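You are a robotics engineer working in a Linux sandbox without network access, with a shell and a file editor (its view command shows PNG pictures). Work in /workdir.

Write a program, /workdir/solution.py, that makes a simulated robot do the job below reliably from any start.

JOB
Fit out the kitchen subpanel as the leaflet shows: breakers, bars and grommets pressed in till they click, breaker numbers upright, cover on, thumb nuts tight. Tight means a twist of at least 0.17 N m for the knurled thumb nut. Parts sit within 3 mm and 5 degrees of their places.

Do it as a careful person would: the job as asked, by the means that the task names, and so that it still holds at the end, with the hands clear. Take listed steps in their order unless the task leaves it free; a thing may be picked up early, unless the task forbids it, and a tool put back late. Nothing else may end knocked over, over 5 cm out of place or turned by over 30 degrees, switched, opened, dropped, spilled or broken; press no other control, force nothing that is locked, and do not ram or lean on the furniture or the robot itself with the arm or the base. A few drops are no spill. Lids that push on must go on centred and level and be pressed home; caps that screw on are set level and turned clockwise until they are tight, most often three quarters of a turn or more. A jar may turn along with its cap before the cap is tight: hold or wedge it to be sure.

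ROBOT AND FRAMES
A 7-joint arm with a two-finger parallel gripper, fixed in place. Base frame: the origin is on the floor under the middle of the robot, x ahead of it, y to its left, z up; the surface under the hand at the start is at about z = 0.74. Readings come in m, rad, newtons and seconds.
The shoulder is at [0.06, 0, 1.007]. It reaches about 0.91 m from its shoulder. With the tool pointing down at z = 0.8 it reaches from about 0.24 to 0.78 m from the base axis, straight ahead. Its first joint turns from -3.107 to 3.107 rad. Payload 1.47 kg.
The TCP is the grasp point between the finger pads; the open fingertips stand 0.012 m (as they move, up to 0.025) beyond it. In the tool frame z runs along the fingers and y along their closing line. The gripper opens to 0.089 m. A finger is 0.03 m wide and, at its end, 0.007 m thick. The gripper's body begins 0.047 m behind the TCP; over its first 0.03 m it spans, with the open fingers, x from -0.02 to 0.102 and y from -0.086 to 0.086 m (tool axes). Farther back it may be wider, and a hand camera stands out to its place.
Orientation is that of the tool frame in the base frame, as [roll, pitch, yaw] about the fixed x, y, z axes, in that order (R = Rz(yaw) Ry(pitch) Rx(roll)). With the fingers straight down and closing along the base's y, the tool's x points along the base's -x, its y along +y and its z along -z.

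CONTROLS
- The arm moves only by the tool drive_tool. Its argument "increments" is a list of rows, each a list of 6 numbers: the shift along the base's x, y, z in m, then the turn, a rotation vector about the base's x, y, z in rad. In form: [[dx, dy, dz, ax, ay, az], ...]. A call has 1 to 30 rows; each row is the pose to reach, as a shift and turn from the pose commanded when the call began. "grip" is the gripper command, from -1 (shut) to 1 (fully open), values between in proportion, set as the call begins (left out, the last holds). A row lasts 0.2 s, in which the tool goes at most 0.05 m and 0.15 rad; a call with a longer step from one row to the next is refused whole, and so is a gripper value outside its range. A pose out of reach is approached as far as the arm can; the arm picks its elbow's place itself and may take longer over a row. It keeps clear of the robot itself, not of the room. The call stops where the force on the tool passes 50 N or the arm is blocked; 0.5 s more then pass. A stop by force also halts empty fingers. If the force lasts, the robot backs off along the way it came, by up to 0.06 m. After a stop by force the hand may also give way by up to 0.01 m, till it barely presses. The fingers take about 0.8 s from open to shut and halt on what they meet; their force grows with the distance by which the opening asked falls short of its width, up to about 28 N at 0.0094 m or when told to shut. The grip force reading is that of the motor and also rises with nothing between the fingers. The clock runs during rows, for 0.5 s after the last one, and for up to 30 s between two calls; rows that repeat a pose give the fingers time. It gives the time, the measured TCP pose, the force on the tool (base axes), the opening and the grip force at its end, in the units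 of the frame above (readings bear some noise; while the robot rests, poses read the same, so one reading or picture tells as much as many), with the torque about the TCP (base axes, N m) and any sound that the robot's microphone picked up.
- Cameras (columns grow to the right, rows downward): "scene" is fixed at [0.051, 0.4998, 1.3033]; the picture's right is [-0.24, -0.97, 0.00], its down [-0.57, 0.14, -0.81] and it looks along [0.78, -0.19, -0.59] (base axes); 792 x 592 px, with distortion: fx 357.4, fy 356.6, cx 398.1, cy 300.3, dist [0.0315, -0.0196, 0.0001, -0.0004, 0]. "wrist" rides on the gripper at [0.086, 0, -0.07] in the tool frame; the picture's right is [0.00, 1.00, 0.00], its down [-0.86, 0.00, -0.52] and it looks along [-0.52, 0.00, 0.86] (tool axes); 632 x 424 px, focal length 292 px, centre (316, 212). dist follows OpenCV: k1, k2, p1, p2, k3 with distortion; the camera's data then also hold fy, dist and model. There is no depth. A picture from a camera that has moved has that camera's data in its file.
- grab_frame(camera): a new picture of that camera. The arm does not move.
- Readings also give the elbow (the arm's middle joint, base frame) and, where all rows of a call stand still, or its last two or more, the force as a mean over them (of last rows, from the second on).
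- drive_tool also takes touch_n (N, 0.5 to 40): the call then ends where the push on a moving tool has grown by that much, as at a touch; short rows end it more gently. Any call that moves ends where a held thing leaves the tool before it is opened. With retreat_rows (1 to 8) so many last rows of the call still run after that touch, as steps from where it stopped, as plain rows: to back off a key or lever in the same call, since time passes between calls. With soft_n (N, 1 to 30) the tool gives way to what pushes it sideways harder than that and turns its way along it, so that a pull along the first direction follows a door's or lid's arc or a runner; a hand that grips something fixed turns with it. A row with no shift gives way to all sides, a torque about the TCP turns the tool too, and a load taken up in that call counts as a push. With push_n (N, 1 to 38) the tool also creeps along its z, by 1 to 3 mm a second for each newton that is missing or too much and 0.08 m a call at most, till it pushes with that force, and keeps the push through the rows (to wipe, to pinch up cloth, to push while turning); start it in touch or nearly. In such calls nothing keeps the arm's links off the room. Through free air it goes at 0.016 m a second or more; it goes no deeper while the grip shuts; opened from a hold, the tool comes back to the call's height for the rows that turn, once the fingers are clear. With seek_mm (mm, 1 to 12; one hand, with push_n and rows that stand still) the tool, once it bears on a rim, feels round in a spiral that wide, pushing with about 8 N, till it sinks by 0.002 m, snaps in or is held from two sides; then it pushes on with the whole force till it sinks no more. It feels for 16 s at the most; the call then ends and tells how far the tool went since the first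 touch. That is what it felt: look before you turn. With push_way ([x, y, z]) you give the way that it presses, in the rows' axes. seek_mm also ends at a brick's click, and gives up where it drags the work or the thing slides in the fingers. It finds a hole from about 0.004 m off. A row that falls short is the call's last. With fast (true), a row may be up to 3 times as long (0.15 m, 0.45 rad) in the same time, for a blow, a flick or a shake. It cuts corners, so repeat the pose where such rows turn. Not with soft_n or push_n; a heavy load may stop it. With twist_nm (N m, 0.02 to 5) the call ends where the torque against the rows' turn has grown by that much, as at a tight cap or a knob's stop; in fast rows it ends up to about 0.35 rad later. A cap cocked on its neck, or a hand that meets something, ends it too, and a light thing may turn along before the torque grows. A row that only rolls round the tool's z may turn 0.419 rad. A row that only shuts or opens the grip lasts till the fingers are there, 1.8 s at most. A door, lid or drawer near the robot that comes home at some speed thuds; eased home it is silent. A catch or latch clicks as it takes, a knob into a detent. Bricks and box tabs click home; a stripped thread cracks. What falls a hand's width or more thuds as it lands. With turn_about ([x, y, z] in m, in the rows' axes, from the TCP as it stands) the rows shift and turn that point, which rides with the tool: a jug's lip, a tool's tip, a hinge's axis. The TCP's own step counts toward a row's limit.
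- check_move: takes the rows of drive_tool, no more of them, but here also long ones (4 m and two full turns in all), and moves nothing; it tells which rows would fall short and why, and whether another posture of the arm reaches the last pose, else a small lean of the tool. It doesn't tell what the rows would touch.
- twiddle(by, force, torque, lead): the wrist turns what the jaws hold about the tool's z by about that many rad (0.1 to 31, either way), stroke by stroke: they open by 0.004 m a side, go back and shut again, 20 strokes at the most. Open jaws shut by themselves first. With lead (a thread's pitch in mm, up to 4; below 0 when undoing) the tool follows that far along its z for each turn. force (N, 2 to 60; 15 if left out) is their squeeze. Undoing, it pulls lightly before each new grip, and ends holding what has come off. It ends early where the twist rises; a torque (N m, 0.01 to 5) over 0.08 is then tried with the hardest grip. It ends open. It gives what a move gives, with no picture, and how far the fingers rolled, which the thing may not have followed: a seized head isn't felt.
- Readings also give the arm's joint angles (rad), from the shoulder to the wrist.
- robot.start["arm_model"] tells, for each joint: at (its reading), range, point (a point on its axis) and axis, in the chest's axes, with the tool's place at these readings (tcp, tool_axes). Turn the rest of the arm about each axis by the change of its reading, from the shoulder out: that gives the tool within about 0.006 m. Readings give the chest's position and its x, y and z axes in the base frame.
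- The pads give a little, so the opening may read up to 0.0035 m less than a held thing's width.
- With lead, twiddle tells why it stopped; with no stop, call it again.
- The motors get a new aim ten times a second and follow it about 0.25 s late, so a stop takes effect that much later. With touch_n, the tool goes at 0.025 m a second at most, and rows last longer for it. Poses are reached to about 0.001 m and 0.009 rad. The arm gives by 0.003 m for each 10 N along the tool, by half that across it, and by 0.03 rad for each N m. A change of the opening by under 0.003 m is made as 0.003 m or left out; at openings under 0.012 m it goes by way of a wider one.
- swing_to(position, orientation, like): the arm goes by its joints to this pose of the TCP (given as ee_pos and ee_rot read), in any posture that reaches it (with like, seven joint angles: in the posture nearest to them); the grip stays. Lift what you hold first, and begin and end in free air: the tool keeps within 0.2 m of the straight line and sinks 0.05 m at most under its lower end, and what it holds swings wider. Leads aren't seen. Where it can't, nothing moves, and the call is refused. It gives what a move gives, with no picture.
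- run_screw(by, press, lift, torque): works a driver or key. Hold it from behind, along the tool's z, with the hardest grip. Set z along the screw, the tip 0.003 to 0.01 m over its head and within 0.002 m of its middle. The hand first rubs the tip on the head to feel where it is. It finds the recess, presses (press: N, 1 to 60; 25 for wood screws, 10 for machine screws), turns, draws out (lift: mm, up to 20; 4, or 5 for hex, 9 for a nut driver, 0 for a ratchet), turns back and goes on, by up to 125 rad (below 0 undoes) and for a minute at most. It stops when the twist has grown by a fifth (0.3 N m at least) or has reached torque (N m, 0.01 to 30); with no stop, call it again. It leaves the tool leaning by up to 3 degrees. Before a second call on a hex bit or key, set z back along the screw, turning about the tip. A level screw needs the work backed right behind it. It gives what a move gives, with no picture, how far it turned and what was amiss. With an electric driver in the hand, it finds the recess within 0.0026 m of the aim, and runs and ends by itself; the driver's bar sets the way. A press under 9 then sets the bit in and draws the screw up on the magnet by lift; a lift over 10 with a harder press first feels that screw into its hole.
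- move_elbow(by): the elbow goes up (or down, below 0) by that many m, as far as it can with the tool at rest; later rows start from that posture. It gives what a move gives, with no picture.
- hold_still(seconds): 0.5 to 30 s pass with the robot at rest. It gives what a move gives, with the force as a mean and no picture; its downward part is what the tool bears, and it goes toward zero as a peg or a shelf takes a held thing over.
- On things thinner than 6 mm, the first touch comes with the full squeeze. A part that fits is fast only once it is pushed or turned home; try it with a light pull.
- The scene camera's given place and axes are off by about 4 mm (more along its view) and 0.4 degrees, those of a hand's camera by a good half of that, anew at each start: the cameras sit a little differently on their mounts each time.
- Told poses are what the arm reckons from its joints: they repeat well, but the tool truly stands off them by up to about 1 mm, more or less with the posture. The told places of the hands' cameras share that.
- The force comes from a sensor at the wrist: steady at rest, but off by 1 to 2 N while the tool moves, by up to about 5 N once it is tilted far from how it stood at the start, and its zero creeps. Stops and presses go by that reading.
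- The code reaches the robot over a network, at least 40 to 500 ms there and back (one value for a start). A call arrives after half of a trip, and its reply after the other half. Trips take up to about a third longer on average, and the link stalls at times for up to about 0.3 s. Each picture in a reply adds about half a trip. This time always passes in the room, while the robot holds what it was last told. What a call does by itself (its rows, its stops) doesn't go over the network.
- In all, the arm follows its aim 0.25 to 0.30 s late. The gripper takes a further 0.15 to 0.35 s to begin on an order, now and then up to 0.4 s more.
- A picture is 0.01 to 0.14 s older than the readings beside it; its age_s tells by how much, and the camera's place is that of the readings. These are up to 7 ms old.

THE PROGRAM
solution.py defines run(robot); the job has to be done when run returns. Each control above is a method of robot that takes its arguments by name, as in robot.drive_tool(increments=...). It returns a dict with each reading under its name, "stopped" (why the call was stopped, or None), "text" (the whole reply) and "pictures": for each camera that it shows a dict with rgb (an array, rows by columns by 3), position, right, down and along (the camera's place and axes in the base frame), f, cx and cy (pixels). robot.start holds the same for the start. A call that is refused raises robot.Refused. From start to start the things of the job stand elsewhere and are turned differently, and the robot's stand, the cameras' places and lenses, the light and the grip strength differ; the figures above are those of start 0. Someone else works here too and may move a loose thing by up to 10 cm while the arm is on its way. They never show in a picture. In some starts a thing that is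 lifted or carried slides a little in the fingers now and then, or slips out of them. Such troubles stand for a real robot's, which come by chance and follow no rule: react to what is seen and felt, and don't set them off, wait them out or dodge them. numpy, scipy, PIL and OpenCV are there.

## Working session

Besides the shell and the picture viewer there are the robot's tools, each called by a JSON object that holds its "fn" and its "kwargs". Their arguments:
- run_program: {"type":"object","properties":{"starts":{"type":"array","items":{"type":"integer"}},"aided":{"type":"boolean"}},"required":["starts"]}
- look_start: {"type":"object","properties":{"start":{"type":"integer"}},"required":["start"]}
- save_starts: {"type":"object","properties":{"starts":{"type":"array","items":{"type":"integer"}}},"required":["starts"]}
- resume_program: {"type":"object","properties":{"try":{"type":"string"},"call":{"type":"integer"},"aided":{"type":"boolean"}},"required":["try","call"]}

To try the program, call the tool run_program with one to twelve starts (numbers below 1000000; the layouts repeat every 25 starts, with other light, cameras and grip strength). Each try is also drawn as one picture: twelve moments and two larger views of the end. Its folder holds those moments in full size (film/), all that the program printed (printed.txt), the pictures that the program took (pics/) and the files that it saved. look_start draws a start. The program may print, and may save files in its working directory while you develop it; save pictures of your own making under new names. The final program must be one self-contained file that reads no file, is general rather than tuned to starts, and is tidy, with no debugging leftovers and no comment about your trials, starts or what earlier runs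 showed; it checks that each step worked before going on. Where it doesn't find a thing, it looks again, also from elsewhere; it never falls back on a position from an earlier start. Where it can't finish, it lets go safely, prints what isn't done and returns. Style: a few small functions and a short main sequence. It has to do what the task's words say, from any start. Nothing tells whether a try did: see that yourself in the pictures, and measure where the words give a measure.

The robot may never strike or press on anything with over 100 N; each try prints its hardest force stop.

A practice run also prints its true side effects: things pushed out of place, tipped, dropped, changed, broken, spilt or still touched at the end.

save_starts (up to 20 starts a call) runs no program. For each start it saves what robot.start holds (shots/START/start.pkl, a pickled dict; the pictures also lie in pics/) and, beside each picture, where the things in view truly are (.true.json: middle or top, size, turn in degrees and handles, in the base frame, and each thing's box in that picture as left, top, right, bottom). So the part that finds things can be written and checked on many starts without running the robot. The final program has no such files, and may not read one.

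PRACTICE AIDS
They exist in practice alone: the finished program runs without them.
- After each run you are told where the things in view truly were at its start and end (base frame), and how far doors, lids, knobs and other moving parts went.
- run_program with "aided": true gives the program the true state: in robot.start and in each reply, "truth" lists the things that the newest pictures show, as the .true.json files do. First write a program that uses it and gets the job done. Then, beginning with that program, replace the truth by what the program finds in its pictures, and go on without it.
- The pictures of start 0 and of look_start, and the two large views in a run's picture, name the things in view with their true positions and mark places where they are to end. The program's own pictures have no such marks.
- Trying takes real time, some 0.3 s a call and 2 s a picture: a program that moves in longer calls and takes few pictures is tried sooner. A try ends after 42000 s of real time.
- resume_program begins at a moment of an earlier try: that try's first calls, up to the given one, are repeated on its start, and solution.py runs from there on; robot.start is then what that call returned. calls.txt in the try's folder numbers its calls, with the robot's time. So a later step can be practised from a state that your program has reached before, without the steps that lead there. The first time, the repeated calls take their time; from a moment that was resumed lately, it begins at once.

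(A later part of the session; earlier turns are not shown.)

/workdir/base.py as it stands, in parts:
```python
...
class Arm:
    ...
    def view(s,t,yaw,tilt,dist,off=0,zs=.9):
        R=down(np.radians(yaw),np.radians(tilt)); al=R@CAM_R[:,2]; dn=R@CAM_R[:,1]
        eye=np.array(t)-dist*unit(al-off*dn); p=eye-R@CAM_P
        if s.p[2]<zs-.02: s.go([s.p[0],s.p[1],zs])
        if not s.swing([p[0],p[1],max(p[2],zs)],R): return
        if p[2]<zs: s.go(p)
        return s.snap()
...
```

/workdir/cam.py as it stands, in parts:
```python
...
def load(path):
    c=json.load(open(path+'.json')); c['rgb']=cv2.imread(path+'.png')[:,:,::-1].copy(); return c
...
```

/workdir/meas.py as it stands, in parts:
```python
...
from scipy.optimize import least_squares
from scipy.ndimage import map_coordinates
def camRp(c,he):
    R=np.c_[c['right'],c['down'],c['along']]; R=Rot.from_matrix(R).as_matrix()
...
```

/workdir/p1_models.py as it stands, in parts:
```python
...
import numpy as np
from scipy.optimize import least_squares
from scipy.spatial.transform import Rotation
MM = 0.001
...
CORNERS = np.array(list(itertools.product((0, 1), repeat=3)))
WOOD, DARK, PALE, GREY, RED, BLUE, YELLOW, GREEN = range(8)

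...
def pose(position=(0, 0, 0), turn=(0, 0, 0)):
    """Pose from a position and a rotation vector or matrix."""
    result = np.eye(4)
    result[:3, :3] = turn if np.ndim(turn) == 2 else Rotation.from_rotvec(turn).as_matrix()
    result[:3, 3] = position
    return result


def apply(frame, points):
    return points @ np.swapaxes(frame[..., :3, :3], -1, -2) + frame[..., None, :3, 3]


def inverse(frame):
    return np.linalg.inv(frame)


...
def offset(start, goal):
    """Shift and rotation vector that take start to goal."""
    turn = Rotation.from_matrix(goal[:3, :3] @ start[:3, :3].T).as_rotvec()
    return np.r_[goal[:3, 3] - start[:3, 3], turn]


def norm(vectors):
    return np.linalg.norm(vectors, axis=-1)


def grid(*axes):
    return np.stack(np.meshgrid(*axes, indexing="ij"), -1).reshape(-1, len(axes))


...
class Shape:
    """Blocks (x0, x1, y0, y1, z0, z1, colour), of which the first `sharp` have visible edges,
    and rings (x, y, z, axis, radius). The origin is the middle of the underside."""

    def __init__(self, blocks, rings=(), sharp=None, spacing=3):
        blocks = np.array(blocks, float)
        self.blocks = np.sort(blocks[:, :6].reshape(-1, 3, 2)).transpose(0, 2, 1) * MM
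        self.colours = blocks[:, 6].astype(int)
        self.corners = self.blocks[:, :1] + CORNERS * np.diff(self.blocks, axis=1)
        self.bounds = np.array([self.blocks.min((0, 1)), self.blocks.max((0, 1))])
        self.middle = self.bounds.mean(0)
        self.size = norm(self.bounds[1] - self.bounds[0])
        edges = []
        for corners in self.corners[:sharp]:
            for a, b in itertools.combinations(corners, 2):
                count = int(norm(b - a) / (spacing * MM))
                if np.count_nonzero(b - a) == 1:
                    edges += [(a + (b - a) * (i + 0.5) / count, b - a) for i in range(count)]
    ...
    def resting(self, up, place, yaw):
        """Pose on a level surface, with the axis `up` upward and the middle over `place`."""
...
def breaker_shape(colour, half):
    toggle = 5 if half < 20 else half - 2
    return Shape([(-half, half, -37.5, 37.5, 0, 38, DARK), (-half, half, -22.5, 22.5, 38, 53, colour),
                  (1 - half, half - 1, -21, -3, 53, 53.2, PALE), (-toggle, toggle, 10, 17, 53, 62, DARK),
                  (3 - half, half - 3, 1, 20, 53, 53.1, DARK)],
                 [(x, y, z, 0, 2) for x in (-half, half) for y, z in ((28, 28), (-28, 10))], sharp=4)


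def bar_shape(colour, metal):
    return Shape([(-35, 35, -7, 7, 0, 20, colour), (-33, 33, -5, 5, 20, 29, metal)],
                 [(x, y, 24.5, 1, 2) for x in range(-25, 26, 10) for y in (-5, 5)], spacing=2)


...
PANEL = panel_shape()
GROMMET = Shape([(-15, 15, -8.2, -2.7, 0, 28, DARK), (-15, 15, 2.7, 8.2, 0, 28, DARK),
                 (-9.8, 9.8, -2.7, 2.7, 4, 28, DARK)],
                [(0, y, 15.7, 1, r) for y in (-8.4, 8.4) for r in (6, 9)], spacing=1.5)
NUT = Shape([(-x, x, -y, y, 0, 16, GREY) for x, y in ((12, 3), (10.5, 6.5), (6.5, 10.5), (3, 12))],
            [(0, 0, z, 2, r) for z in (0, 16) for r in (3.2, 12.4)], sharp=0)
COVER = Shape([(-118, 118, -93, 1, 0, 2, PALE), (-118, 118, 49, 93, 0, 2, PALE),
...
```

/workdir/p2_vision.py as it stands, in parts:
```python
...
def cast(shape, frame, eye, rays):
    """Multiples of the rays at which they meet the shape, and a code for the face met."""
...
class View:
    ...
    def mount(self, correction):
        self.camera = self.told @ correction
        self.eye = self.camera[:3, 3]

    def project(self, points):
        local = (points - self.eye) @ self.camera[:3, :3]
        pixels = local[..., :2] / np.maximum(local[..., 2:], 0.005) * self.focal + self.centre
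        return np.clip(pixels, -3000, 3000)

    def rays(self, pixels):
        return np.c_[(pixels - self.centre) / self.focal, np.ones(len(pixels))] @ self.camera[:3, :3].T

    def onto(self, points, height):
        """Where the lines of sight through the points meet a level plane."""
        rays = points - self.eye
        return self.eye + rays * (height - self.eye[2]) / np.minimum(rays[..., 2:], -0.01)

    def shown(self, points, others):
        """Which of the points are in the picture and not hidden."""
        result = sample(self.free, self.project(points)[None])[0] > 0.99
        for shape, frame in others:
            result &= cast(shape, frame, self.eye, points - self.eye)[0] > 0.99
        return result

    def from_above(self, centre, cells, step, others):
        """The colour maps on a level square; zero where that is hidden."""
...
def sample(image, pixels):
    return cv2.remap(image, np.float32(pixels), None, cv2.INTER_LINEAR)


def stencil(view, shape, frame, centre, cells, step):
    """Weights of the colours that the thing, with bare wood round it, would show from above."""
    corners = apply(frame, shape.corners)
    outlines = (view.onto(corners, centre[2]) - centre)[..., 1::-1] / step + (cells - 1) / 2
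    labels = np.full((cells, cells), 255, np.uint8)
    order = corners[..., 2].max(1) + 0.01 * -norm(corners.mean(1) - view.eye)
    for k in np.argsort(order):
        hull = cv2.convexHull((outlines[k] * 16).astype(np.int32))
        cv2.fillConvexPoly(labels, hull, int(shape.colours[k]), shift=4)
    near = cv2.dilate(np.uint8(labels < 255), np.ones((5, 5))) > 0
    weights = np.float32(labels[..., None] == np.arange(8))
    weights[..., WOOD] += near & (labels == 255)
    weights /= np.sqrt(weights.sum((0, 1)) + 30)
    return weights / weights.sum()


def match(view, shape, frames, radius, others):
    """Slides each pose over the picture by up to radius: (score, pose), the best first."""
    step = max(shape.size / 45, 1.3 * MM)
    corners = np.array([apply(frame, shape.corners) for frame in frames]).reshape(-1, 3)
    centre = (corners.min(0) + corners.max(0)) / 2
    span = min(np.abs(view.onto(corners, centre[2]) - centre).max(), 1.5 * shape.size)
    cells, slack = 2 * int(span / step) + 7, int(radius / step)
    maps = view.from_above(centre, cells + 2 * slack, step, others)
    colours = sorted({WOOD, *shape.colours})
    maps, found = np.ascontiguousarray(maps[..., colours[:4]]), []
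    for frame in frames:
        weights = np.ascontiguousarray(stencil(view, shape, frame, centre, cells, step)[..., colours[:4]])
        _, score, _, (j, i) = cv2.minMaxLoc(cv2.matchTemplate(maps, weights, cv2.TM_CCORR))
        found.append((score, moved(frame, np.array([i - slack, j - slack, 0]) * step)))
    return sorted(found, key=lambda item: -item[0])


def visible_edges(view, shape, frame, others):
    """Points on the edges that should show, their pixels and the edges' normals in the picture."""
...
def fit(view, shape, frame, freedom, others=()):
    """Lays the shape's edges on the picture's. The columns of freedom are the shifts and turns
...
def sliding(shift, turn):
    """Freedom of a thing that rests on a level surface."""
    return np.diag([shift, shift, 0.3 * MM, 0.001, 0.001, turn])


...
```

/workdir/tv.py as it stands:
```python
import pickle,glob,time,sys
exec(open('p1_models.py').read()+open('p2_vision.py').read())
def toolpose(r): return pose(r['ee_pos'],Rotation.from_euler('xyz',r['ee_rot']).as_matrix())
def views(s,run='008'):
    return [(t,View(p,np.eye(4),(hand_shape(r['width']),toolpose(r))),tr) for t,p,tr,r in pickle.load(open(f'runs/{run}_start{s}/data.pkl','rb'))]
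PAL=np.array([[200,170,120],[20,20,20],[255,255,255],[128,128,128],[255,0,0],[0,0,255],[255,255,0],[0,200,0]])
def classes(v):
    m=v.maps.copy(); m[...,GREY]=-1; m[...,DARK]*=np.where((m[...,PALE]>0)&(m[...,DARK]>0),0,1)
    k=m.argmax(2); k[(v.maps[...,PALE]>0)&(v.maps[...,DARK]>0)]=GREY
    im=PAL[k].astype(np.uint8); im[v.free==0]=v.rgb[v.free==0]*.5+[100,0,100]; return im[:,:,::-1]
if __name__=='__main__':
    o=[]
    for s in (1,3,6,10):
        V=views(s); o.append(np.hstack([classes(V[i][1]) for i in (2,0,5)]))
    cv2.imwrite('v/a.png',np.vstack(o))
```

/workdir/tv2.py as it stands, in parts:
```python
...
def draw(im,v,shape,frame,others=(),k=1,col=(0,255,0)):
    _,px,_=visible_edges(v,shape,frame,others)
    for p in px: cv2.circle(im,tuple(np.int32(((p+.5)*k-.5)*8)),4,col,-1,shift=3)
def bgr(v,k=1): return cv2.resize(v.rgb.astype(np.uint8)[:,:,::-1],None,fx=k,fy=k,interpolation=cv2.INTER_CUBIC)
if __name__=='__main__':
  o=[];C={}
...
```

View /workdir/v/a.png

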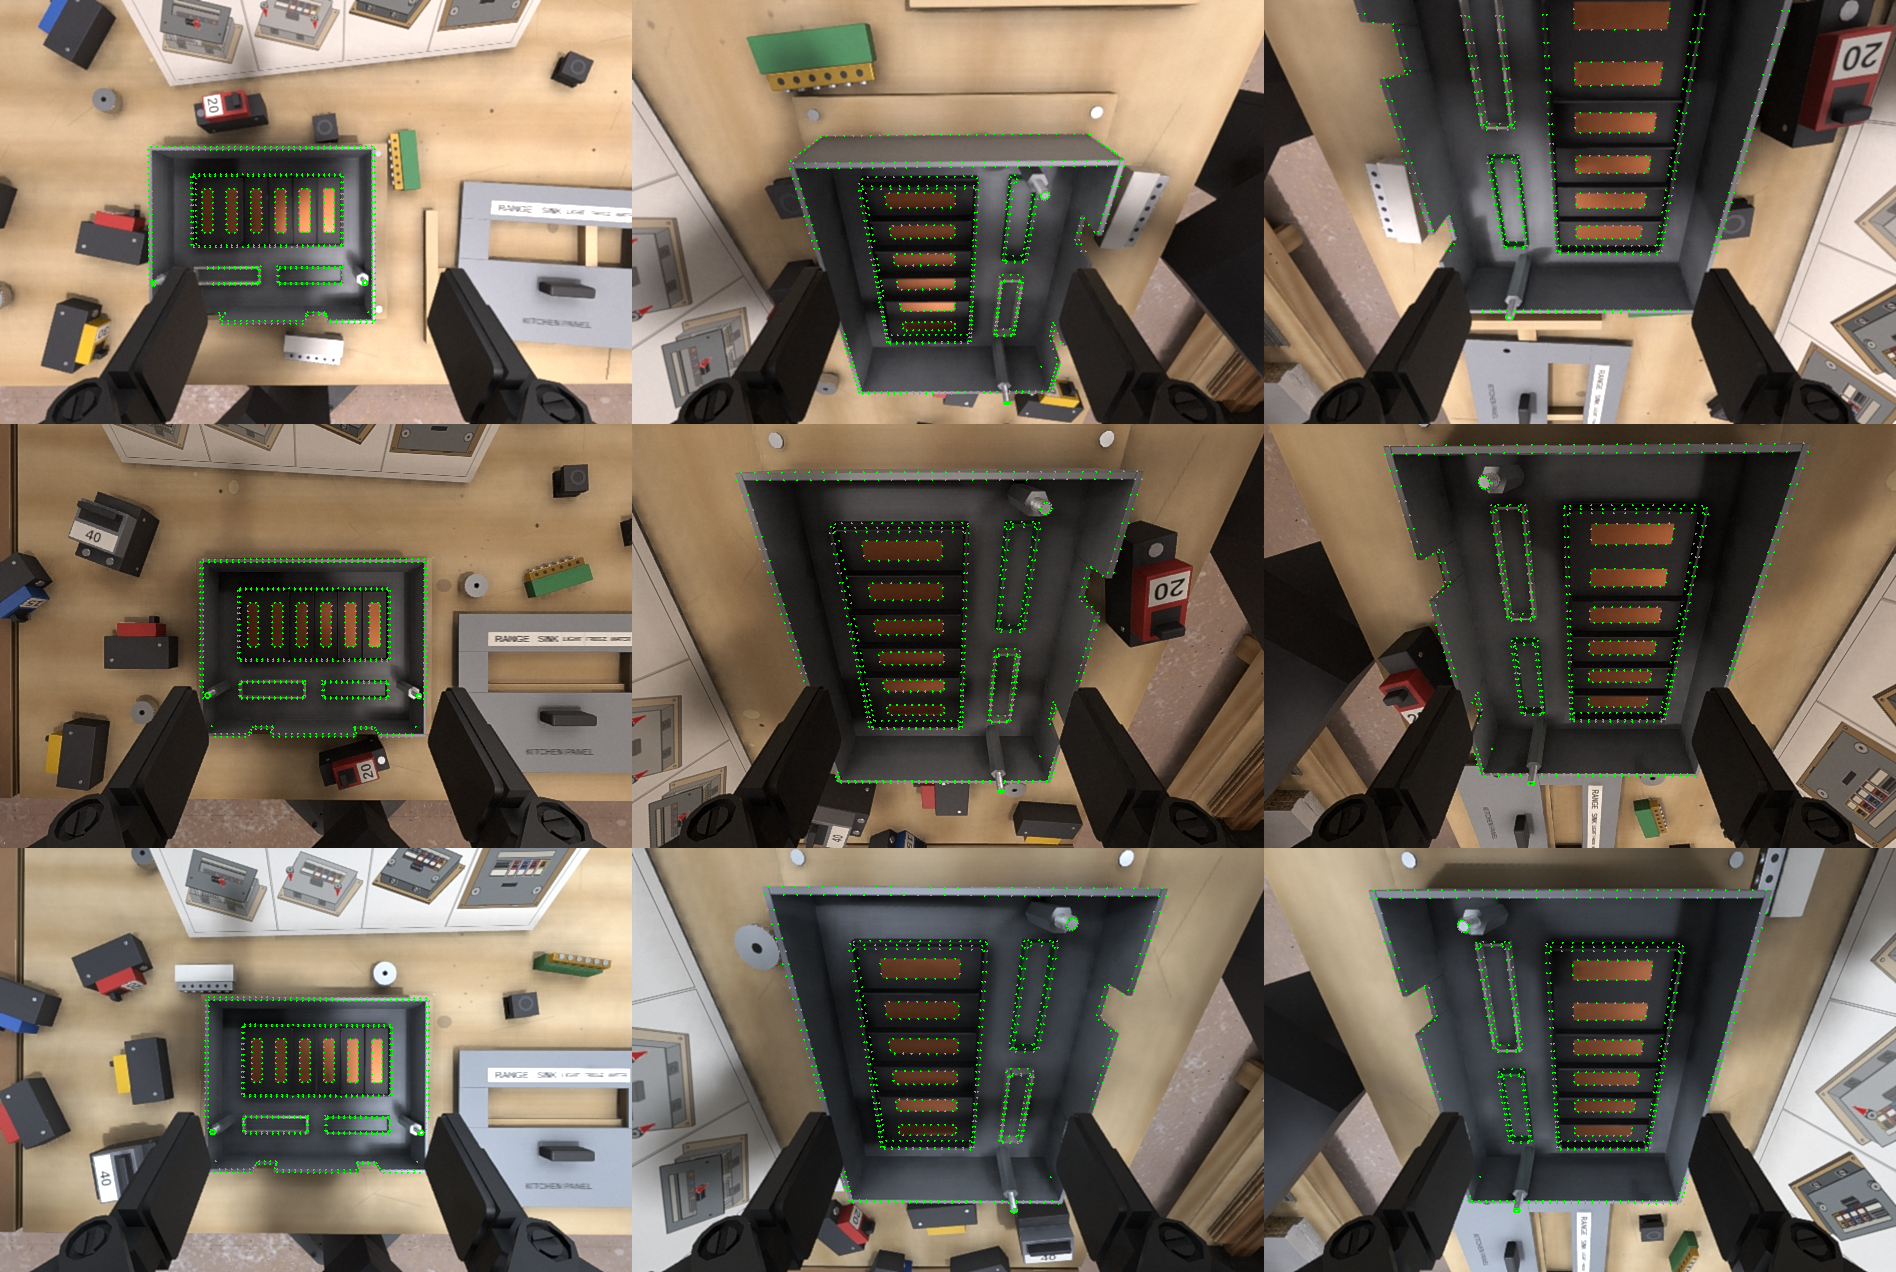

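```bash
cd /workdir && python3 - <<'E'
s=open('p1_models.py').read()
s=s.replace('''    """Blocks (x0, x1, y0, y1, z0, z1, colour), of which the first `sharp` have visible edges,
    and rings (x, y, z, axis, radius). The origin is the middle of the underside."""

    def __init__(self, blocks, rings=(), sharp=None, spacing=3):
        blocks = np.array(blocks, float)
''','''    """Blocks (x0, x1, y0, y1, z0, z1, colour), of which the first `sharp` have visible edges,
    and rings (x, y, z, axis, radius). The origin is the middle of the underside. `rests` are the
    axes that may point up, `fold` is how often it repeats in a turn about z, `key` its main colour."""

    def __init__(self, blocks, rings=(), sharp=None, spacing=3, rests=(Z,), fold=1, key=GREY):
        self.rests, self.key = rests, key
        self.twins = np.array([pose(turn=Z * 2 * np.pi * k / fold) for k in range(fold)])
        blocks = np.array(blocks, float)
''')
s=s.replace("((28, 28), (-28, 10))], sharp=4)","((28, 28), (-28, 10))], sharp=4,\n                 rests=(Z, X, -X, Y, -Y), key=colour)")
s=s.replace("for y in (-5, 5)], spacing=2)","for y in (-5, 5)], spacing=2,\n                 rests=(Z, Y, -Z), fold=2, key=GREEN if colour == GREEN else GREY)")
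s=s.replace("for r in (6, 9)], spacing=1.5)","for r in (6, 9)], spacing=1.5,\n                rests=(Y, Z, -Z, X), fold=2)")
s=s.replace("for r in (3.2, 12.4)], sharp=0)","for r in (3.2, 12.4)], sharp=0, rests=(Z, X), fold=12)")
open('p1_models.py','w').write(s)
s=open('p2_vision.py').read()
s=s.replace('''        for shape, frame in others:
            result &= cast(shape, frame, self.eye, points - self.eye)[0] > 0.99
''','''        rays = points - self.eye
        for shape, frame in others:
            aside = norm(np.cross(rays, apply(frame, shape.middle[None]) - self.eye)) / norm(rays)
            near = np.flatnonzero(result & (aside < shape.size / 2))
            result[near] = cast(shape, frame, self.eye, rays[near])[0] > 0.99
''')
s+='''

def blobs(view, shape, centre, radius, others):
    """Places on the table where a patch of the shape's main colour and about its size shows."""
    step, cells = 4 * MM, 2 * int(radius / (4 * MM)) + 1
    patch = np.maximum(view.from_above(centre + 15 * MM * Z, cells, step, others)[..., shape.key], 0)
    width = min(shape.size / 6, 10 * MM) / step
    blob = cv2.GaussianBlur(patch, (0, 0), width) - cv2.GaussianBlur(patch, (0, 0), 2.5 * width)
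    peaks = np.argwhere((blob == cv2.dilate(blob, np.ones((9, 9)))) & (blob > 0.06))
    peaks = peaks[np.argsort(-blob[tuple(peaks.T)])]
    return centre + np.c_[peaks - cells // 2, np.zeros(len(peaks))] * step


def recognise(view, shape, place, radius, others):
    """The best (score, pose) for the shape at rest within radius of the place."""
    yaws = np.radians(np.arange(0, 360, 12))
    frames = [shape.resting(up, place, yaw) for up in shape.rests
              for yaw in (yaws[:len(yaws) // len(shape.twins)] if up[2] else yaws)]
    found = match(view, shape, frames, radius, others)
    tried = []
    for score, frame in found:
        if score > max(0.3, found[0][0] - 0.12) and len(tried) < 10 and all(
                norm(offset(frame, other)[3:]) > 0.5 for _, other in tried):
            tried.append(confirm(view, shape, frame, others))
    return max(tried, key=lambda item: item[0], default=(0, None))


def confirm(view, shape, frame, others, shift=3 * MM, turn=0.1):
    """Refines a pose, and scores it by both edges and colours."""
    edges, frame = fit(view, shape, frame, sliding(shift, turn), others)
    return (edges + match(view, shape, [frame], 0, others)[0][0]) / 2, frame
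'''
open('p2_vision.py','w').write(s)
E
cat > tv3.py <<'E'
from tv2 import *
C=pickle.load(open('v/cal.pkl','rb'))
K={'red':breaker_shape(RED,12),'blue':breaker_shape(BLUE,12),'yellow':breaker_shape(YELLOW,12),'green':bar_shape(GREEN,YELLOW),'grey':breaker_shape(GREY,26),'white':bar_shape(PALE,GREY),'grommet':GROMMET,'thumb':NUT}
for s in map(int,sys.argv[1:]):
    V=views(s); P,mt=C[s]; ims=[]
    T={}
    for t,v,tr in V[:3]:
        for x in tr: T[x['name'],tuple(x['centre'])]=x
    for t,v,tr in V[:3]:
        v.mount(mt); im=bgr(v); oth=[(PANEL,P)]
        c=np.r_[v.eye[:2],P[2,3]]
        for n,sh in K.items():
            t0=time.time(); S=blobs(v,sh,c,.4,oth); L=apply(inverse(P),S); S=S[(np.abs(L[:,0])<.52)&(L[:,1]>-.18)&(L[:,1]<.4)][:8]; out=[]
            for p in S:
                sc,fr=recognise(v,sh,p,sh.size*.35,oth)
                if fr is None: continue
                m=apply(fr,sh.middle[None])[0]; k=min(T,key=lambda k:norm(m-k[1])); d=norm(m-k[1])*1e3
                ok=n in k[0] and d<10
                out.append(f"{'*' if ok else ''}{sc:.2f}({k[0].split()[-2][:5]} {d:.0f})")
                if ok: draw(im,v,sh,fr)
            print(s,n,f'{time.time()-t0:.1f}s',' '.join(out))
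        ims.append(im)
    cv2.imwrite(f'v/a{s}.png',np.hstack(ims))
E
python3 tv3.py 1 10
```

```text
Traceback (most recent call last):
  File "/workdir/tv3.py", line 13, in <module>
    t0=time.time(); S=blobs(v,sh,c,.4,oth); L=apply(inverse(P),S); S=S[(np.abs(L[:,0])<.52)&(L[:,1]>-.18)&(L[:,1]<.4)][:8]; out=[]
                      ~~~~~^^^^^^^^^^^^^^^
  File "<string>", line 403, in blobs
  File "<string>", line 255, in from_above
  File "<string>", line 241, in shown
  File "<string>", line 259, in sample
cv2.error: OpenCV(4.12.0) /io/opencv/modules/imgproc/src/imgwarp.cpp:1713: error: (-215:Assertion failed) dst.cols < SHRT_MAX && dst.rows < SHRT_MAX && src.cols < SHRT_MAX && src.rows < SHRT_MAX in function 'remap'
```

```bash
cd /workdir && python3 - <<'E'
s=open('p2_vision.py').read()
s=s.replace('''        result = sample(self.free, self.project(points)[None])[0] > 0.99
''','''        result = map_coordinates(self.free, self.project(points).T[::-1], order=0) > 0
''')
open('p2_vision.py','w').write(s)
s=open('p1_models.py').read()
s=s.replace("from scipy.optimize","from scipy.ndimage import map_coordinates\nfrom scipy.optimize")
open('p1_models.py','w').write(s)
E
python3 tv3.py 1 10
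```

```text
1 red 0.0s 
1 blue 0.0s 
1 yellow 0.0s 
1 green 0.2s *0.54(groun 1)
1 grey 3.7s 0.24(cable 64) 0.33(panel 99) 0.31(cable 71)
1 white 1.3s 0.42(cable 160) 0.36(groun 105) 0.19(red 69) 0.47(bell 81)
1 grommet 2.8s *0.68(cable 1) *0.65(cable 2) 0.26(red 64) 0.44(red 30) 0.30(bell 8) 0.26(cable 45)
1 thumb 1.5s 0.46(cable 6) 0.33(red 60) 0.46(cable 5) 0.49(cable 46) 0.41(red 37) 0.33(neutr 66) 0.47(subpa 132) 0.29(neutr 109)
1 red 1.0s *0.68(red 1) *0.57(red 1)
1 blue 0.6s *0.69(blue 1)
1 yellow 0.6s *0.50(yello 1)
1 green 0.3s *0.55(groun 2)
1 grey 4.2s 0.31(red 47) 0.39(red 89) 0.41(cable 72)
1 white 1.6s 0.48(panel 91) *0.64(neutr 2) 0.25(groun 60)
1 grommet 3.0s *0.65(cable 2) *0.65(cable 1) 0.39(yello 30) 0.33(red 29) 0.41(red 27) 0.32(red 90)
1 thumb 1.2s *0.47(thumb 2) 0.41(cable 4) 0.47(cable 9) 0.54(neutr 24) 0.32(doubl 40) 0.27(red 80) 0.28(yello 26) 0.11(red 76)
1 red 1.3s *0.65(red 1) *0.53(red 1) *0.53(red 1)
1 blue 0.4s *0.67(blue 1)
1 yellow 0.4s *0.74(yello 2)
1 green 0.0s 
1 grey 3.5s 0.34(yello 27) 0.34(yello 27) 0.25(red 27) 0.30(blue 17) 0.30(blue 17) 0.26(cable 50)
1 white 1.1s 0.43(red 26) 0.43(red 26) 0.28(cable 18)
1 grommet 2.2s *0.65(cable 2) 0.40(yello 32) 0.37(yello 34) 0.36(red 32) 0.33(red 34)
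1 thumb 1.2s *0.58(thumb 2) *0.52(thumb 2) 0.45(cable 9) 0.41(red 35) 0.37(red 72) 0.33(cable 56)
10 red 0.0s 
10 blue 0.0s 
10 yellow 0.0s 
10 green 0.5s 0.47(groun 16)
10 grey 3.5s 0.40(neutr 112)
10 white 1.4s *0.74(neutr 1) *0.74(neutr 1) 0.37(neutr 130) 0.54(panel 100)
10 grommet 2.3s *0.75(cable 1) *0.72(cable 1) 0.49(red 29) 0.40(neutr 134) 0.33(neutr 72)
10 thumb 1.4s *0.54(thumb 5) 0.53(cable 7) 0.54(cable 4) 0.50(neutr 141) 0.49(neutr 72) 0.42(red 31) 0.45(bell 17) 0.45(neutr 28)
10 red 0.9s *0.69(red 0) *0.78(red 0)
10 blue 0.5s 
10 yellow 0.1s 
10 green 0.2s *0.63(groun 0)
10 grey 3.4s 0.34(red 32) 0.38(red 30)
10 white 1.3s 0.29(red 22) *0.77(neutr 1) 0.52(panel 66)
10 grommet 2.3s *0.79(cable 1) *0.77(cable 1) 0.37(red 33) 0.38(blue 30) 0.38(red 31)
10 thumb 1.2s *0.52(thumb 2) 0.51(cable 8) 0.57(cable 7) 0.52(neutr 26) 0.54(neutr 26) 0.33(neutr 96) 0.32(panel 99)
10 red 0.4s *0.69(red 1)
10 blue 0.4s *0.70(blue 1)
10 yellow 0.4s *0.76(yello 1)
10 green 0.3s 
10 grey 3.5s 0.34(yello 33) 0.33(blue 17) 0.36(blue 27) 0.35(yello 34)
10 white 1.4s 0.54(red 23) *0.73(neutr 1) *0.73(neutr 1) 0.54(red 23)
10 grommet 0.9s 
10 thumb 1.5s *0.66(thumb 1) *0.57(thumb 1) 0.50(neutr 77) 0.52(neutr 136) 0.50(neutr 20) 0.48(neutr 19) 0.48(neutr 86) 0.39(red 128)
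```

```bash
cd /workdir && cat > tv4.py <<'E'
from tv2 import *
C=pickle.load(open('v/cal.pkl','rb'))
K={'red':breaker_shape(RED,12),'blue':breaker_shape(BLUE,12),'yellow':breaker_shape(YELLOW,12),'green':bar_shape(GREEN,YELLOW),'grey':breaker_shape(GREY,26),'white':bar_shape(PALE,GREY),'grommet':GROMMET,'thumb':NUT}
def crop(v,sh,fr,txt,c,size=190,oth=(),dr=True):
    px=v.project(np.array(c)); r=int(sh.size*.62*v.focal/((c-v.eye)@v.camera[:3,2]))+3; k=size/(2*r)
    M=np.array([[k,0,size/2-k*px[0]],[0,k,size/2-k*px[1]]]); im=cv2.warpAffine(np.clip(255*(v.rgb/255)**.7,0,255).astype(np.uint8)[:,:,::-1].copy(),M,(size,size),flags=cv2.INTER_CUBIC)
    if fr is not None and dr:
        for p in visible_edges(v,sh,fr,oth)[1]: cv2.circle(im,tuple(np.int32((M@np.r_[p,1])*8)),5,(0,255,0),-1,shift=3)
    cv2.putText(im,txt,(2,12),0,.42,(0,0,0),3);cv2.putText(im,txt,(2,12),0,.42,(255,255,255),1); return im
def sheet(o,n=10,f='v/a.png'):
    o=o+[o[0]*0]*(-len(o)%n); cv2.imwrite(f,np.vstack([np.hstack(o[i:i+n]) for i in range(0,len(o),n)]))
if __name__=='__main__':
  o=[]
  for s in (1,3,6,10):
    V=views(s); P,mt=C[s]
    for i,(t,v,tr) in enumerate(V):
        v.mount(mt)
        for x in tr:
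            n=[k for k in sys.argv[1].split(',') if k in x['name']]
            if not n: continue
            sh=K[n[0]]; c=np.array(x['centre']); oth=[(PANEL,P)]
            if not v.shown(c[None],oth)[0] or norm(c-v.eye)>float(sys.argv[2]): continue
            sc,fr=recognise(v,sh,np.r_[c[:2],P[2,3]],.008,oth)
            txt=f'{s}.{i} none'
            if fr is not None:
                col=match(v,sh,[fr],0,oth)[0][0]; txt=f"{s}.{i} e{2*sc-col:.2f} c{col:.2f} d{norm(apply(fr,sh.middle[None])[0]-c)*1e3:.0f}"
            o.append(crop(v,sh,fr,txt,c,oth=oth))
  sheet(o[:70])
E
python3 tv4.py thumb,grey 0.5
```

```text
(no output)
```

View /workdir/v/a.png

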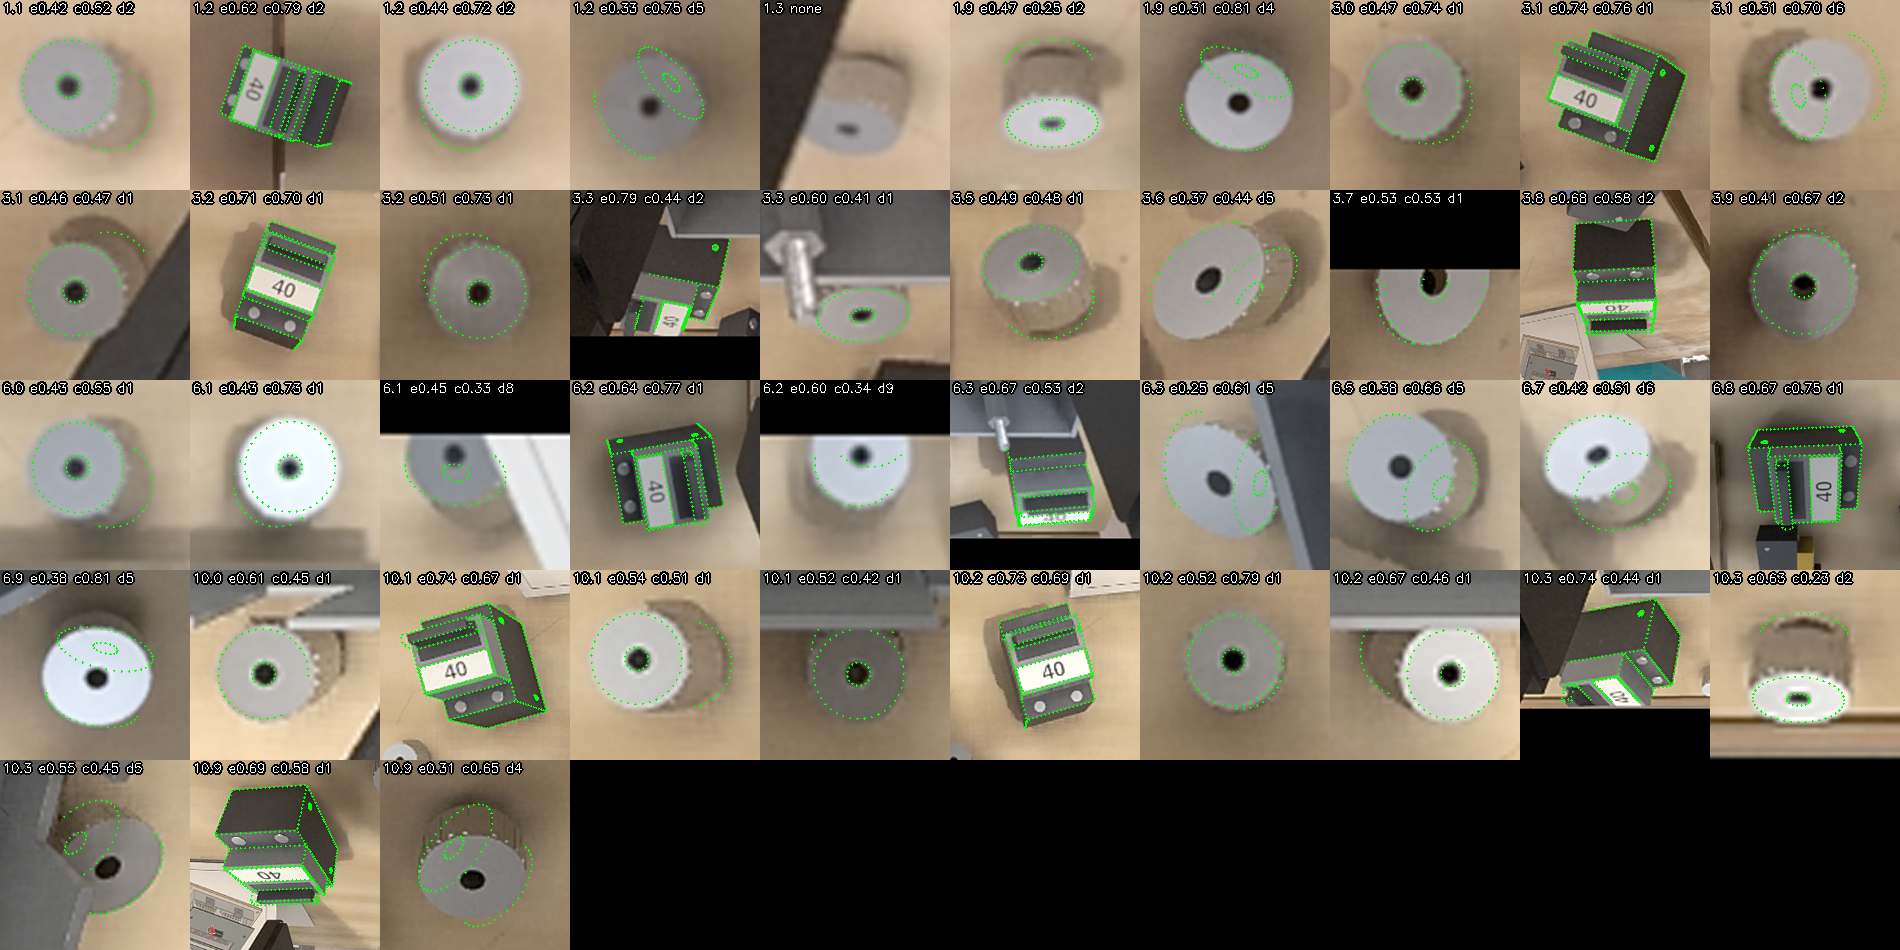

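```bash
cd /workdir && python3 - <<'E'
s=open('p1_models.py').read()
s=s.replace("WOOD, DARK, PALE, GREY, RED, BLUE, YELLOW, GREEN = range(8)","WOOD, DARK, PALE, GREY, RED, BLUE, YELLOW, GREEN, ANY = range(9)")
a=s.index("NUT = Shape"); 
s=s[:a]+'''NUT = Shape([(-x, x, -y, y, *z) for x, y in ((12, 3), (10.5, 6.5), (6.5, 10.5), (3, 12))
             for z in ((0, 15, ANY), (15, 16, GREY))] + [(-2, 2, -2, 2, 16, 16.1, DARK)],
            [(0, 0, 16, 2, r) for r in (2.9, 3, 12.8)], sharp=0, rests=(Z, X), fold=12)
COVER = Shape([(-118, 118, -93, 1, 0, 2, GREY), (-118, 118, 49, 93, 0, 2, GREY),
               (-118, -84.5, 1, 49, 0, 2, GREY), (84.5, 118, 1, 49, 0, 2, GREY),
               (-25, 25, -29, -19, 2, 24, DARK), (-85, 85, 55, 71, 2, 2.1, PALE)],
              [(x, -45, 2, 2, 4) for x in (-102, 102)], spacing=6)
LEAFLET = Shape([(-210, 210, 0, 1, 0, 282, GREY)]
                + [(-208, 208, y, y + 60, 0, z, ANY) for y, z in ((1, 280), (61, 210), (121, 140))],
                sharp=1, spacing=8)
'''
open('p1_models.py','w').write(s)
s=open('p2_vision.py').read()
s=s.replace("colours = sorted({WOOD, *shape.colours})","colours = sorted({WOOD, *shape.colours} - {ANY})").replace("colours[:4]","colours")
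s=s.replace("width = min(shape.size / 6, 10 * MM) / step","width = shape.size / 6 / step")
s=s.replace("order = corners[..., 2].max(1) + 0.01","order = corners[..., 2].max(1) - (shape.colours == ANY) + 0.01")
open('p2_vision.py','w').write(s)
E
python3 tv4.py thumb,white,green 0.5
```

```text
(no output)
```

View /workdir/v/a.png

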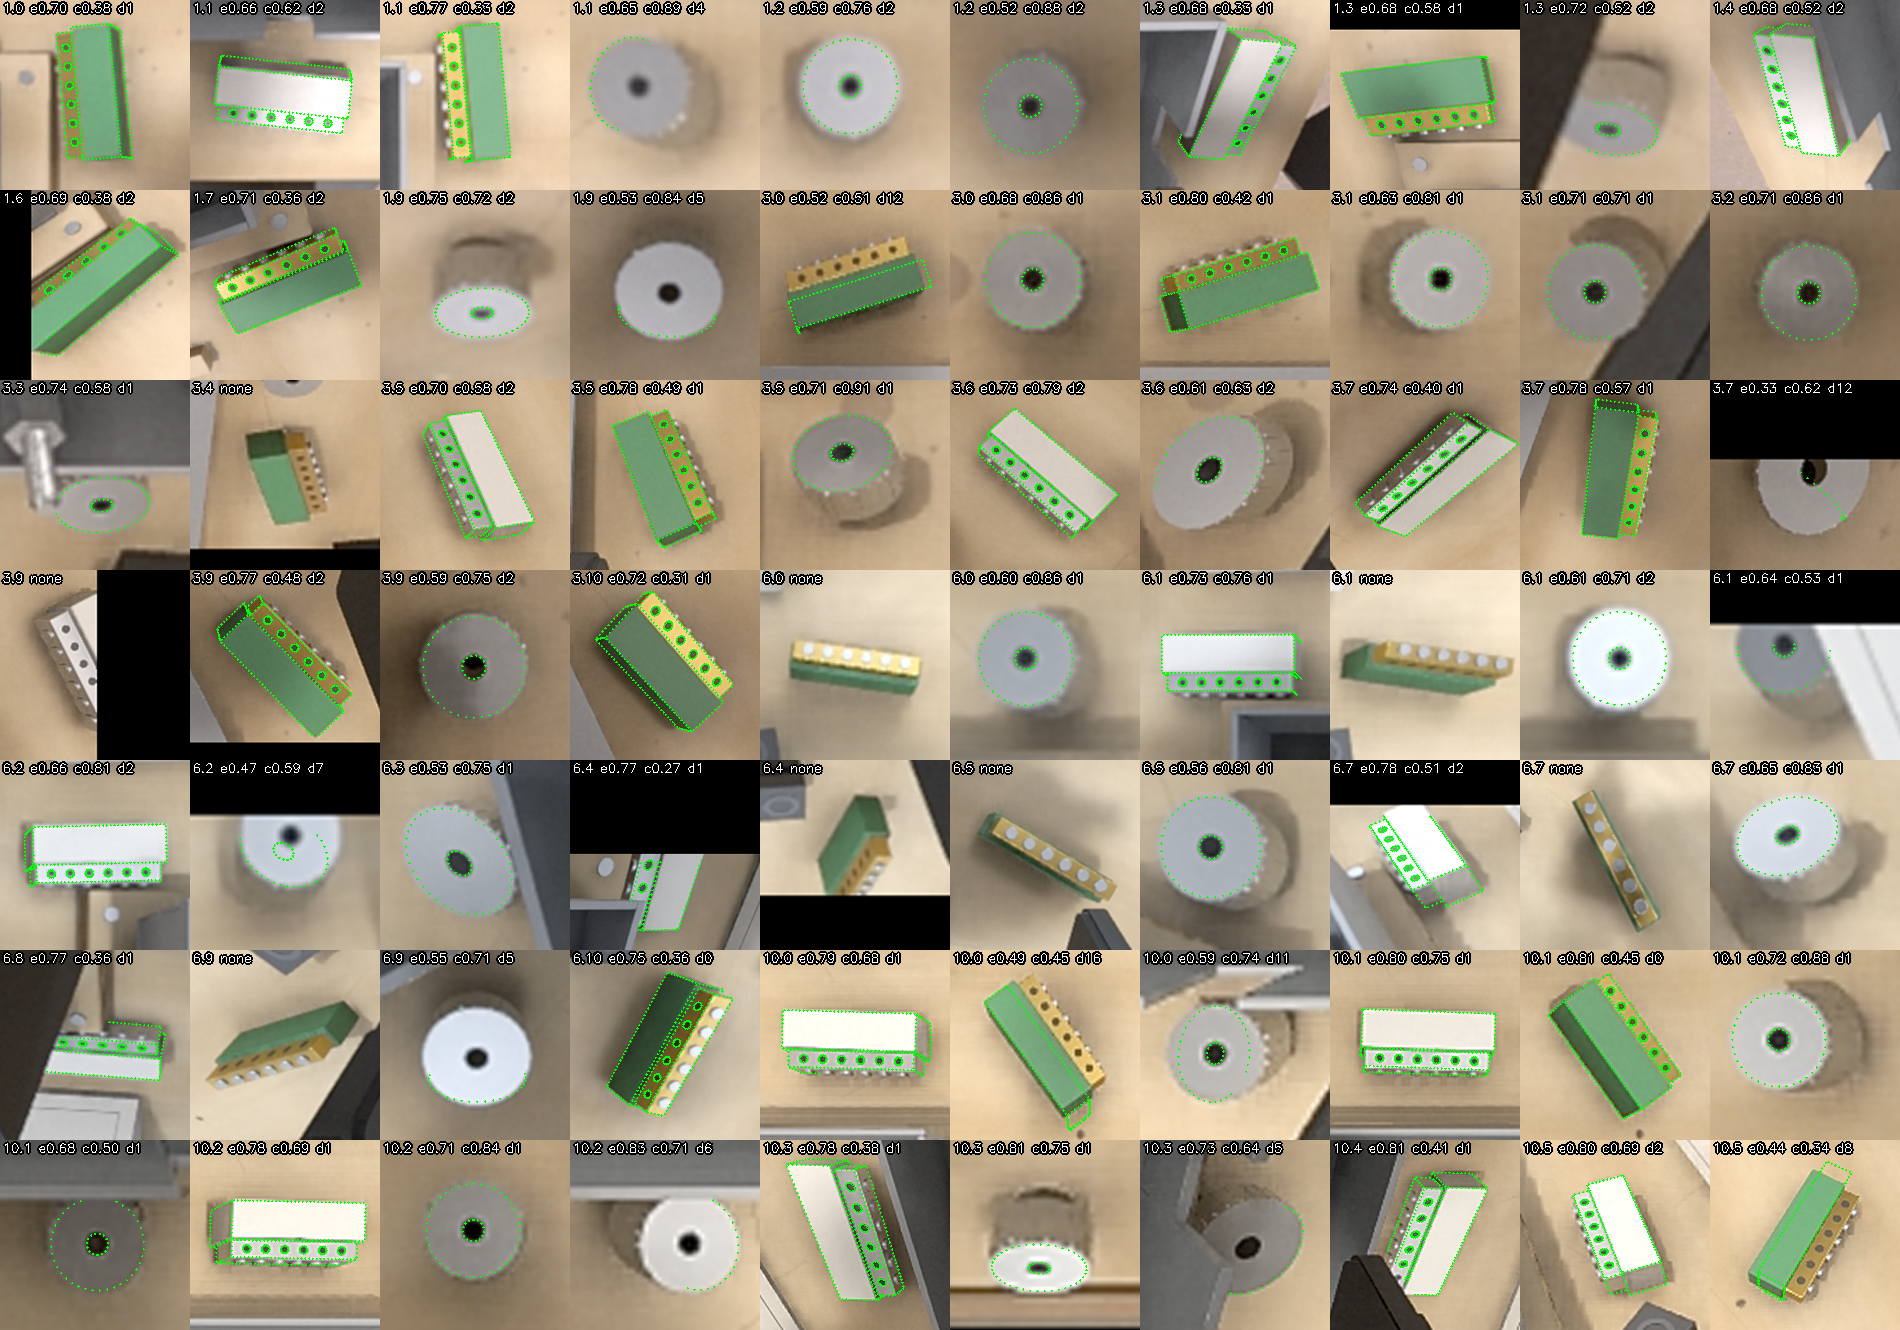

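```bash
cd /workdir && cat > tv5.py <<'E'
from tv4 import *
import collections
D=collections.defaultdict(list)
def chan(rgb):
    log = np.log(cv2.GaussianBlur(rgb, (0, 0), 0.7) + 12)
    light, red, blue = log[..., 1], log[..., 0] - log[..., 1], log[..., 2] - log[..., 1]
    wood = (red > 0.03) & (red < 0.33) & (blue < -0.17) & (blue > -0.6) & (light > 4.2)
    bright = wood & (light >= np.median(light[wood]))
    return np.dstack([c-np.median(c[bright]) for c in (light,red,blue)])
for s in (1,3,6,10):
    V=views(s); P,mt=C[s]
    for i,(t,v,tr) in enumerate(V):
        v.mount(mt); ch=chan(v.rgb)
        for x in tr:
            n=[k for k in K if k in x['name']]
            if not n: continue
            sh=K[n[0]]; c=np.array(x['centre']); oth=[(PANEL,P)]
            if not v.shown(c[None],oth)[0] or norm(c-v.eye)>.42: continue
            sc,fr=recognise(v,sh,np.r_[c[:2],P[2,3]],.006,oth)
            if fr is None or sc<.5 or norm(apply(fr,sh.middle[None])[0]-c)>.003: continue
            px=v.project(c)+grid(np.arange(-90,90),np.arange(-90,90)); ray=v.rays(px); d,f=cast(sh,fr,v.eye,ray)
            ok=v.shown(v.eye+ray*np.minimum(d,.3)[:,None],oth); lab=np.where(d<10,f//3,0).reshape(180,180)
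            for col in np.unique(lab):
                m=np.uint8(lab==col)
                if col==0: m=m*cv2.dilate(np.uint8(lab>0),np.ones((11,11)))
                m=cv2.erode(m,np.ones((3,3))).ravel().astype(bool)&ok
                if m.sum()>5:
                    q=np.int32(px[m]); a=ch[q[:,1],q[:,0]]; D[n[0] if col else 'wood',col].append(a[np.random.randint(len(a),size=100)])
for k,a in sorted(D.items()):
    a=np.concatenate(a); print(k[0],'WOOD DARK PALE GREY RED BLUE YELLOW GREEN ANY'.split()[k[1]],len(a)//100,*[f'{n} {np.percentile(a[:,j],[3,15,50,85,97]).round(2)}' for j,n in enumerate('LRB')],'B-R',np.percentile(a[:,2]-a[:,1],[3,15,50,85,97]).round(2))
E
python3 tv5.py
```

```text
blue DARK 6 L [-1.36 -0.98 -0.78 -0.64 -0.55] R [-0.17 -0.16 -0.14 -0.12 -0.04] B [0.13 0.24 0.27 0.28 0.29] B-R [0.19 0.38 0.41 0.42 0.44]
blue PALE 4 L [-0.64 -0.59 -0.34 -0.05  0.03] R [-0.16 -0.13 -0.11 -0.09 -0.07] B [0.11 0.16 0.2  0.25 0.29] B-R [0.18 0.25 0.31 0.38 0.45]
blue BLUE 6 L [-1.14 -0.64 -0.54 -0.27 -0.15] R [-0.59 -0.57 -0.51 -0.44 -0.29] B [0.6  0.69 0.74 0.76 0.77] B-R [0.89 1.12 1.25 1.33 1.36]
green YELLOW 12 L [-1.11 -0.77 -0.39 -0.05  0.27] R [-0.04  0.01  0.05  0.08  0.15] B [-0.57 -0.44 -0.34 -0.18  0.06] B-R [-0.72 -0.53 -0.38 -0.2   0.09]
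green GREEN 13 L [-1.34 -0.88 -0.39 -0.17 -0.14] R [-0.66 -0.61 -0.56 -0.46 -0.28] B [-0.24 -0.2  -0.12 -0.08 -0.01] B-R [0.11 0.26 0.46 0.5  0.52]
grey DARK 10 L [-1.51 -1.34 -1.1  -0.66 -0.24] R [-0.16 -0.15 -0.12 -0.07 -0.03] B [0.09 0.17 0.24 0.27 0.28] B-R [0.12 0.24 0.37 0.41 0.43]
grey PALE 10 L [-0.22  0.07  0.32  0.51  0.57] R [-0.17 -0.15 -0.13 -0.12 -0.11] B [0.2  0.21 0.22 0.23 0.25] B-R [0.32 0.33 0.35 0.37 0.42]
grey GREY 10 L [-0.95 -0.84 -0.56 -0.31 -0.08] R [-0.16 -0.15 -0.14 -0.11 -0.06] B [0.14 0.23 0.26 0.28 0.29] B-R [0.2  0.34 0.4  0.43 0.44]
grommet DARK 32 L [-1.86 -1.36 -0.92 -0.7  -0.55] R [-0.15 -0.14 -0.12 -0.07 -0.02] B [0.09 0.17 0.24 0.26 0.27] B-R [0.11 0.24 0.36 0.39 0.41]
red DARK 20 L [-1.89 -1.48 -0.87 -0.52 -0.45] R [-0.16 -0.14 -0.12 -0.05  0.04] B [0.07 0.17 0.25 0.27 0.28] B-R [0.05 0.22 0.38 0.41 0.43]
red PALE 7 L [-0.52 -0.19  0.06  0.3   0.44] R [-0.15 -0.14 -0.11 -0.    0.02] B [0.16 0.17 0.2  0.22 0.22] B-R [0.16 0.17 0.32 0.35 0.36]
red RED 20 L [-1.72 -1.51 -0.86 -0.47 -0.4 ] R [0.46 0.56 0.68 0.79 0.84] B [0.05 0.12 0.19 0.22 0.23] B-R [-0.71 -0.62 -0.5  -0.35 -0.3 ]
thumb DARK 5 L [-2.51 -2.43 -1.62 -1.34 -1.32] R [-0.18 -0.14 -0.13 -0.04  0.03] B [-0.01  0.14  0.23  0.25  0.28] B-R [-0.03  0.21  0.35  0.38  0.46]
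thumb GREY 19 L [-0.89 -0.38 -0.18  0.14  0.39] R [-0.16 -0.15 -0.14 -0.13 -0.1 ] B [0.19 0.22 0.25 0.26 0.26] B-R [0.29 0.36 0.39 0.4  0.42]
thumb ANY 16 L [-0.72 -0.63 -0.44 -0.18  0.03] R [-0.15 -0.13 -0.05 -0.01  0.01] B [-0.01  0.03  0.11  0.24  0.25] B-R [-0.01  0.04  0.16  0.37  0.4 ]
white PALE 16 L [-0.89 -0.22  0.15  0.31  0.58] R [-0.16 -0.13 -0.12 -0.1  -0.04] B [0.1  0.18 0.2  0.22 0.23] B-R [0.14 0.29 0.32 0.35 0.39]
white GREY 16 L [-1.14 -0.65 -0.17  0.17  0.46] R [-0.16 -0.15 -0.13 -0.07 -0.  ] B [0.02 0.14 0.24 0.25 0.26] B-R [0.03 0.21 0.36 0.4  0.42]
wood WOOD 126 L [-1.09 -0.66 -0.29 -0.03  0.12] R [-0.07 -0.02  0.    0.02  0.06] B [-0.05 -0.02  0.01  0.04  0.16] B-R [-0.09 -0.04  0.01  0.06  0.22]
yellow DARK 10 L [-1.41 -1.18 -0.86 -0.54 -0.37] R [-0.16 -0.15 -0.14 -0.1  -0.02] B [0.06 0.21 0.26 0.27 0.28] B-R [0.09 0.31 0.4  0.42 0.43]
yellow YELLOW 10 L [-1.22 -0.26 -0.02  0.23  0.4 ] R [0.03 0.04 0.06 0.09 0.11] B [-0.9  -0.8  -0.66 -0.46 -0.3 ] B-R [-1.   -0.87 -0.73 -0.51 -0.35]
```

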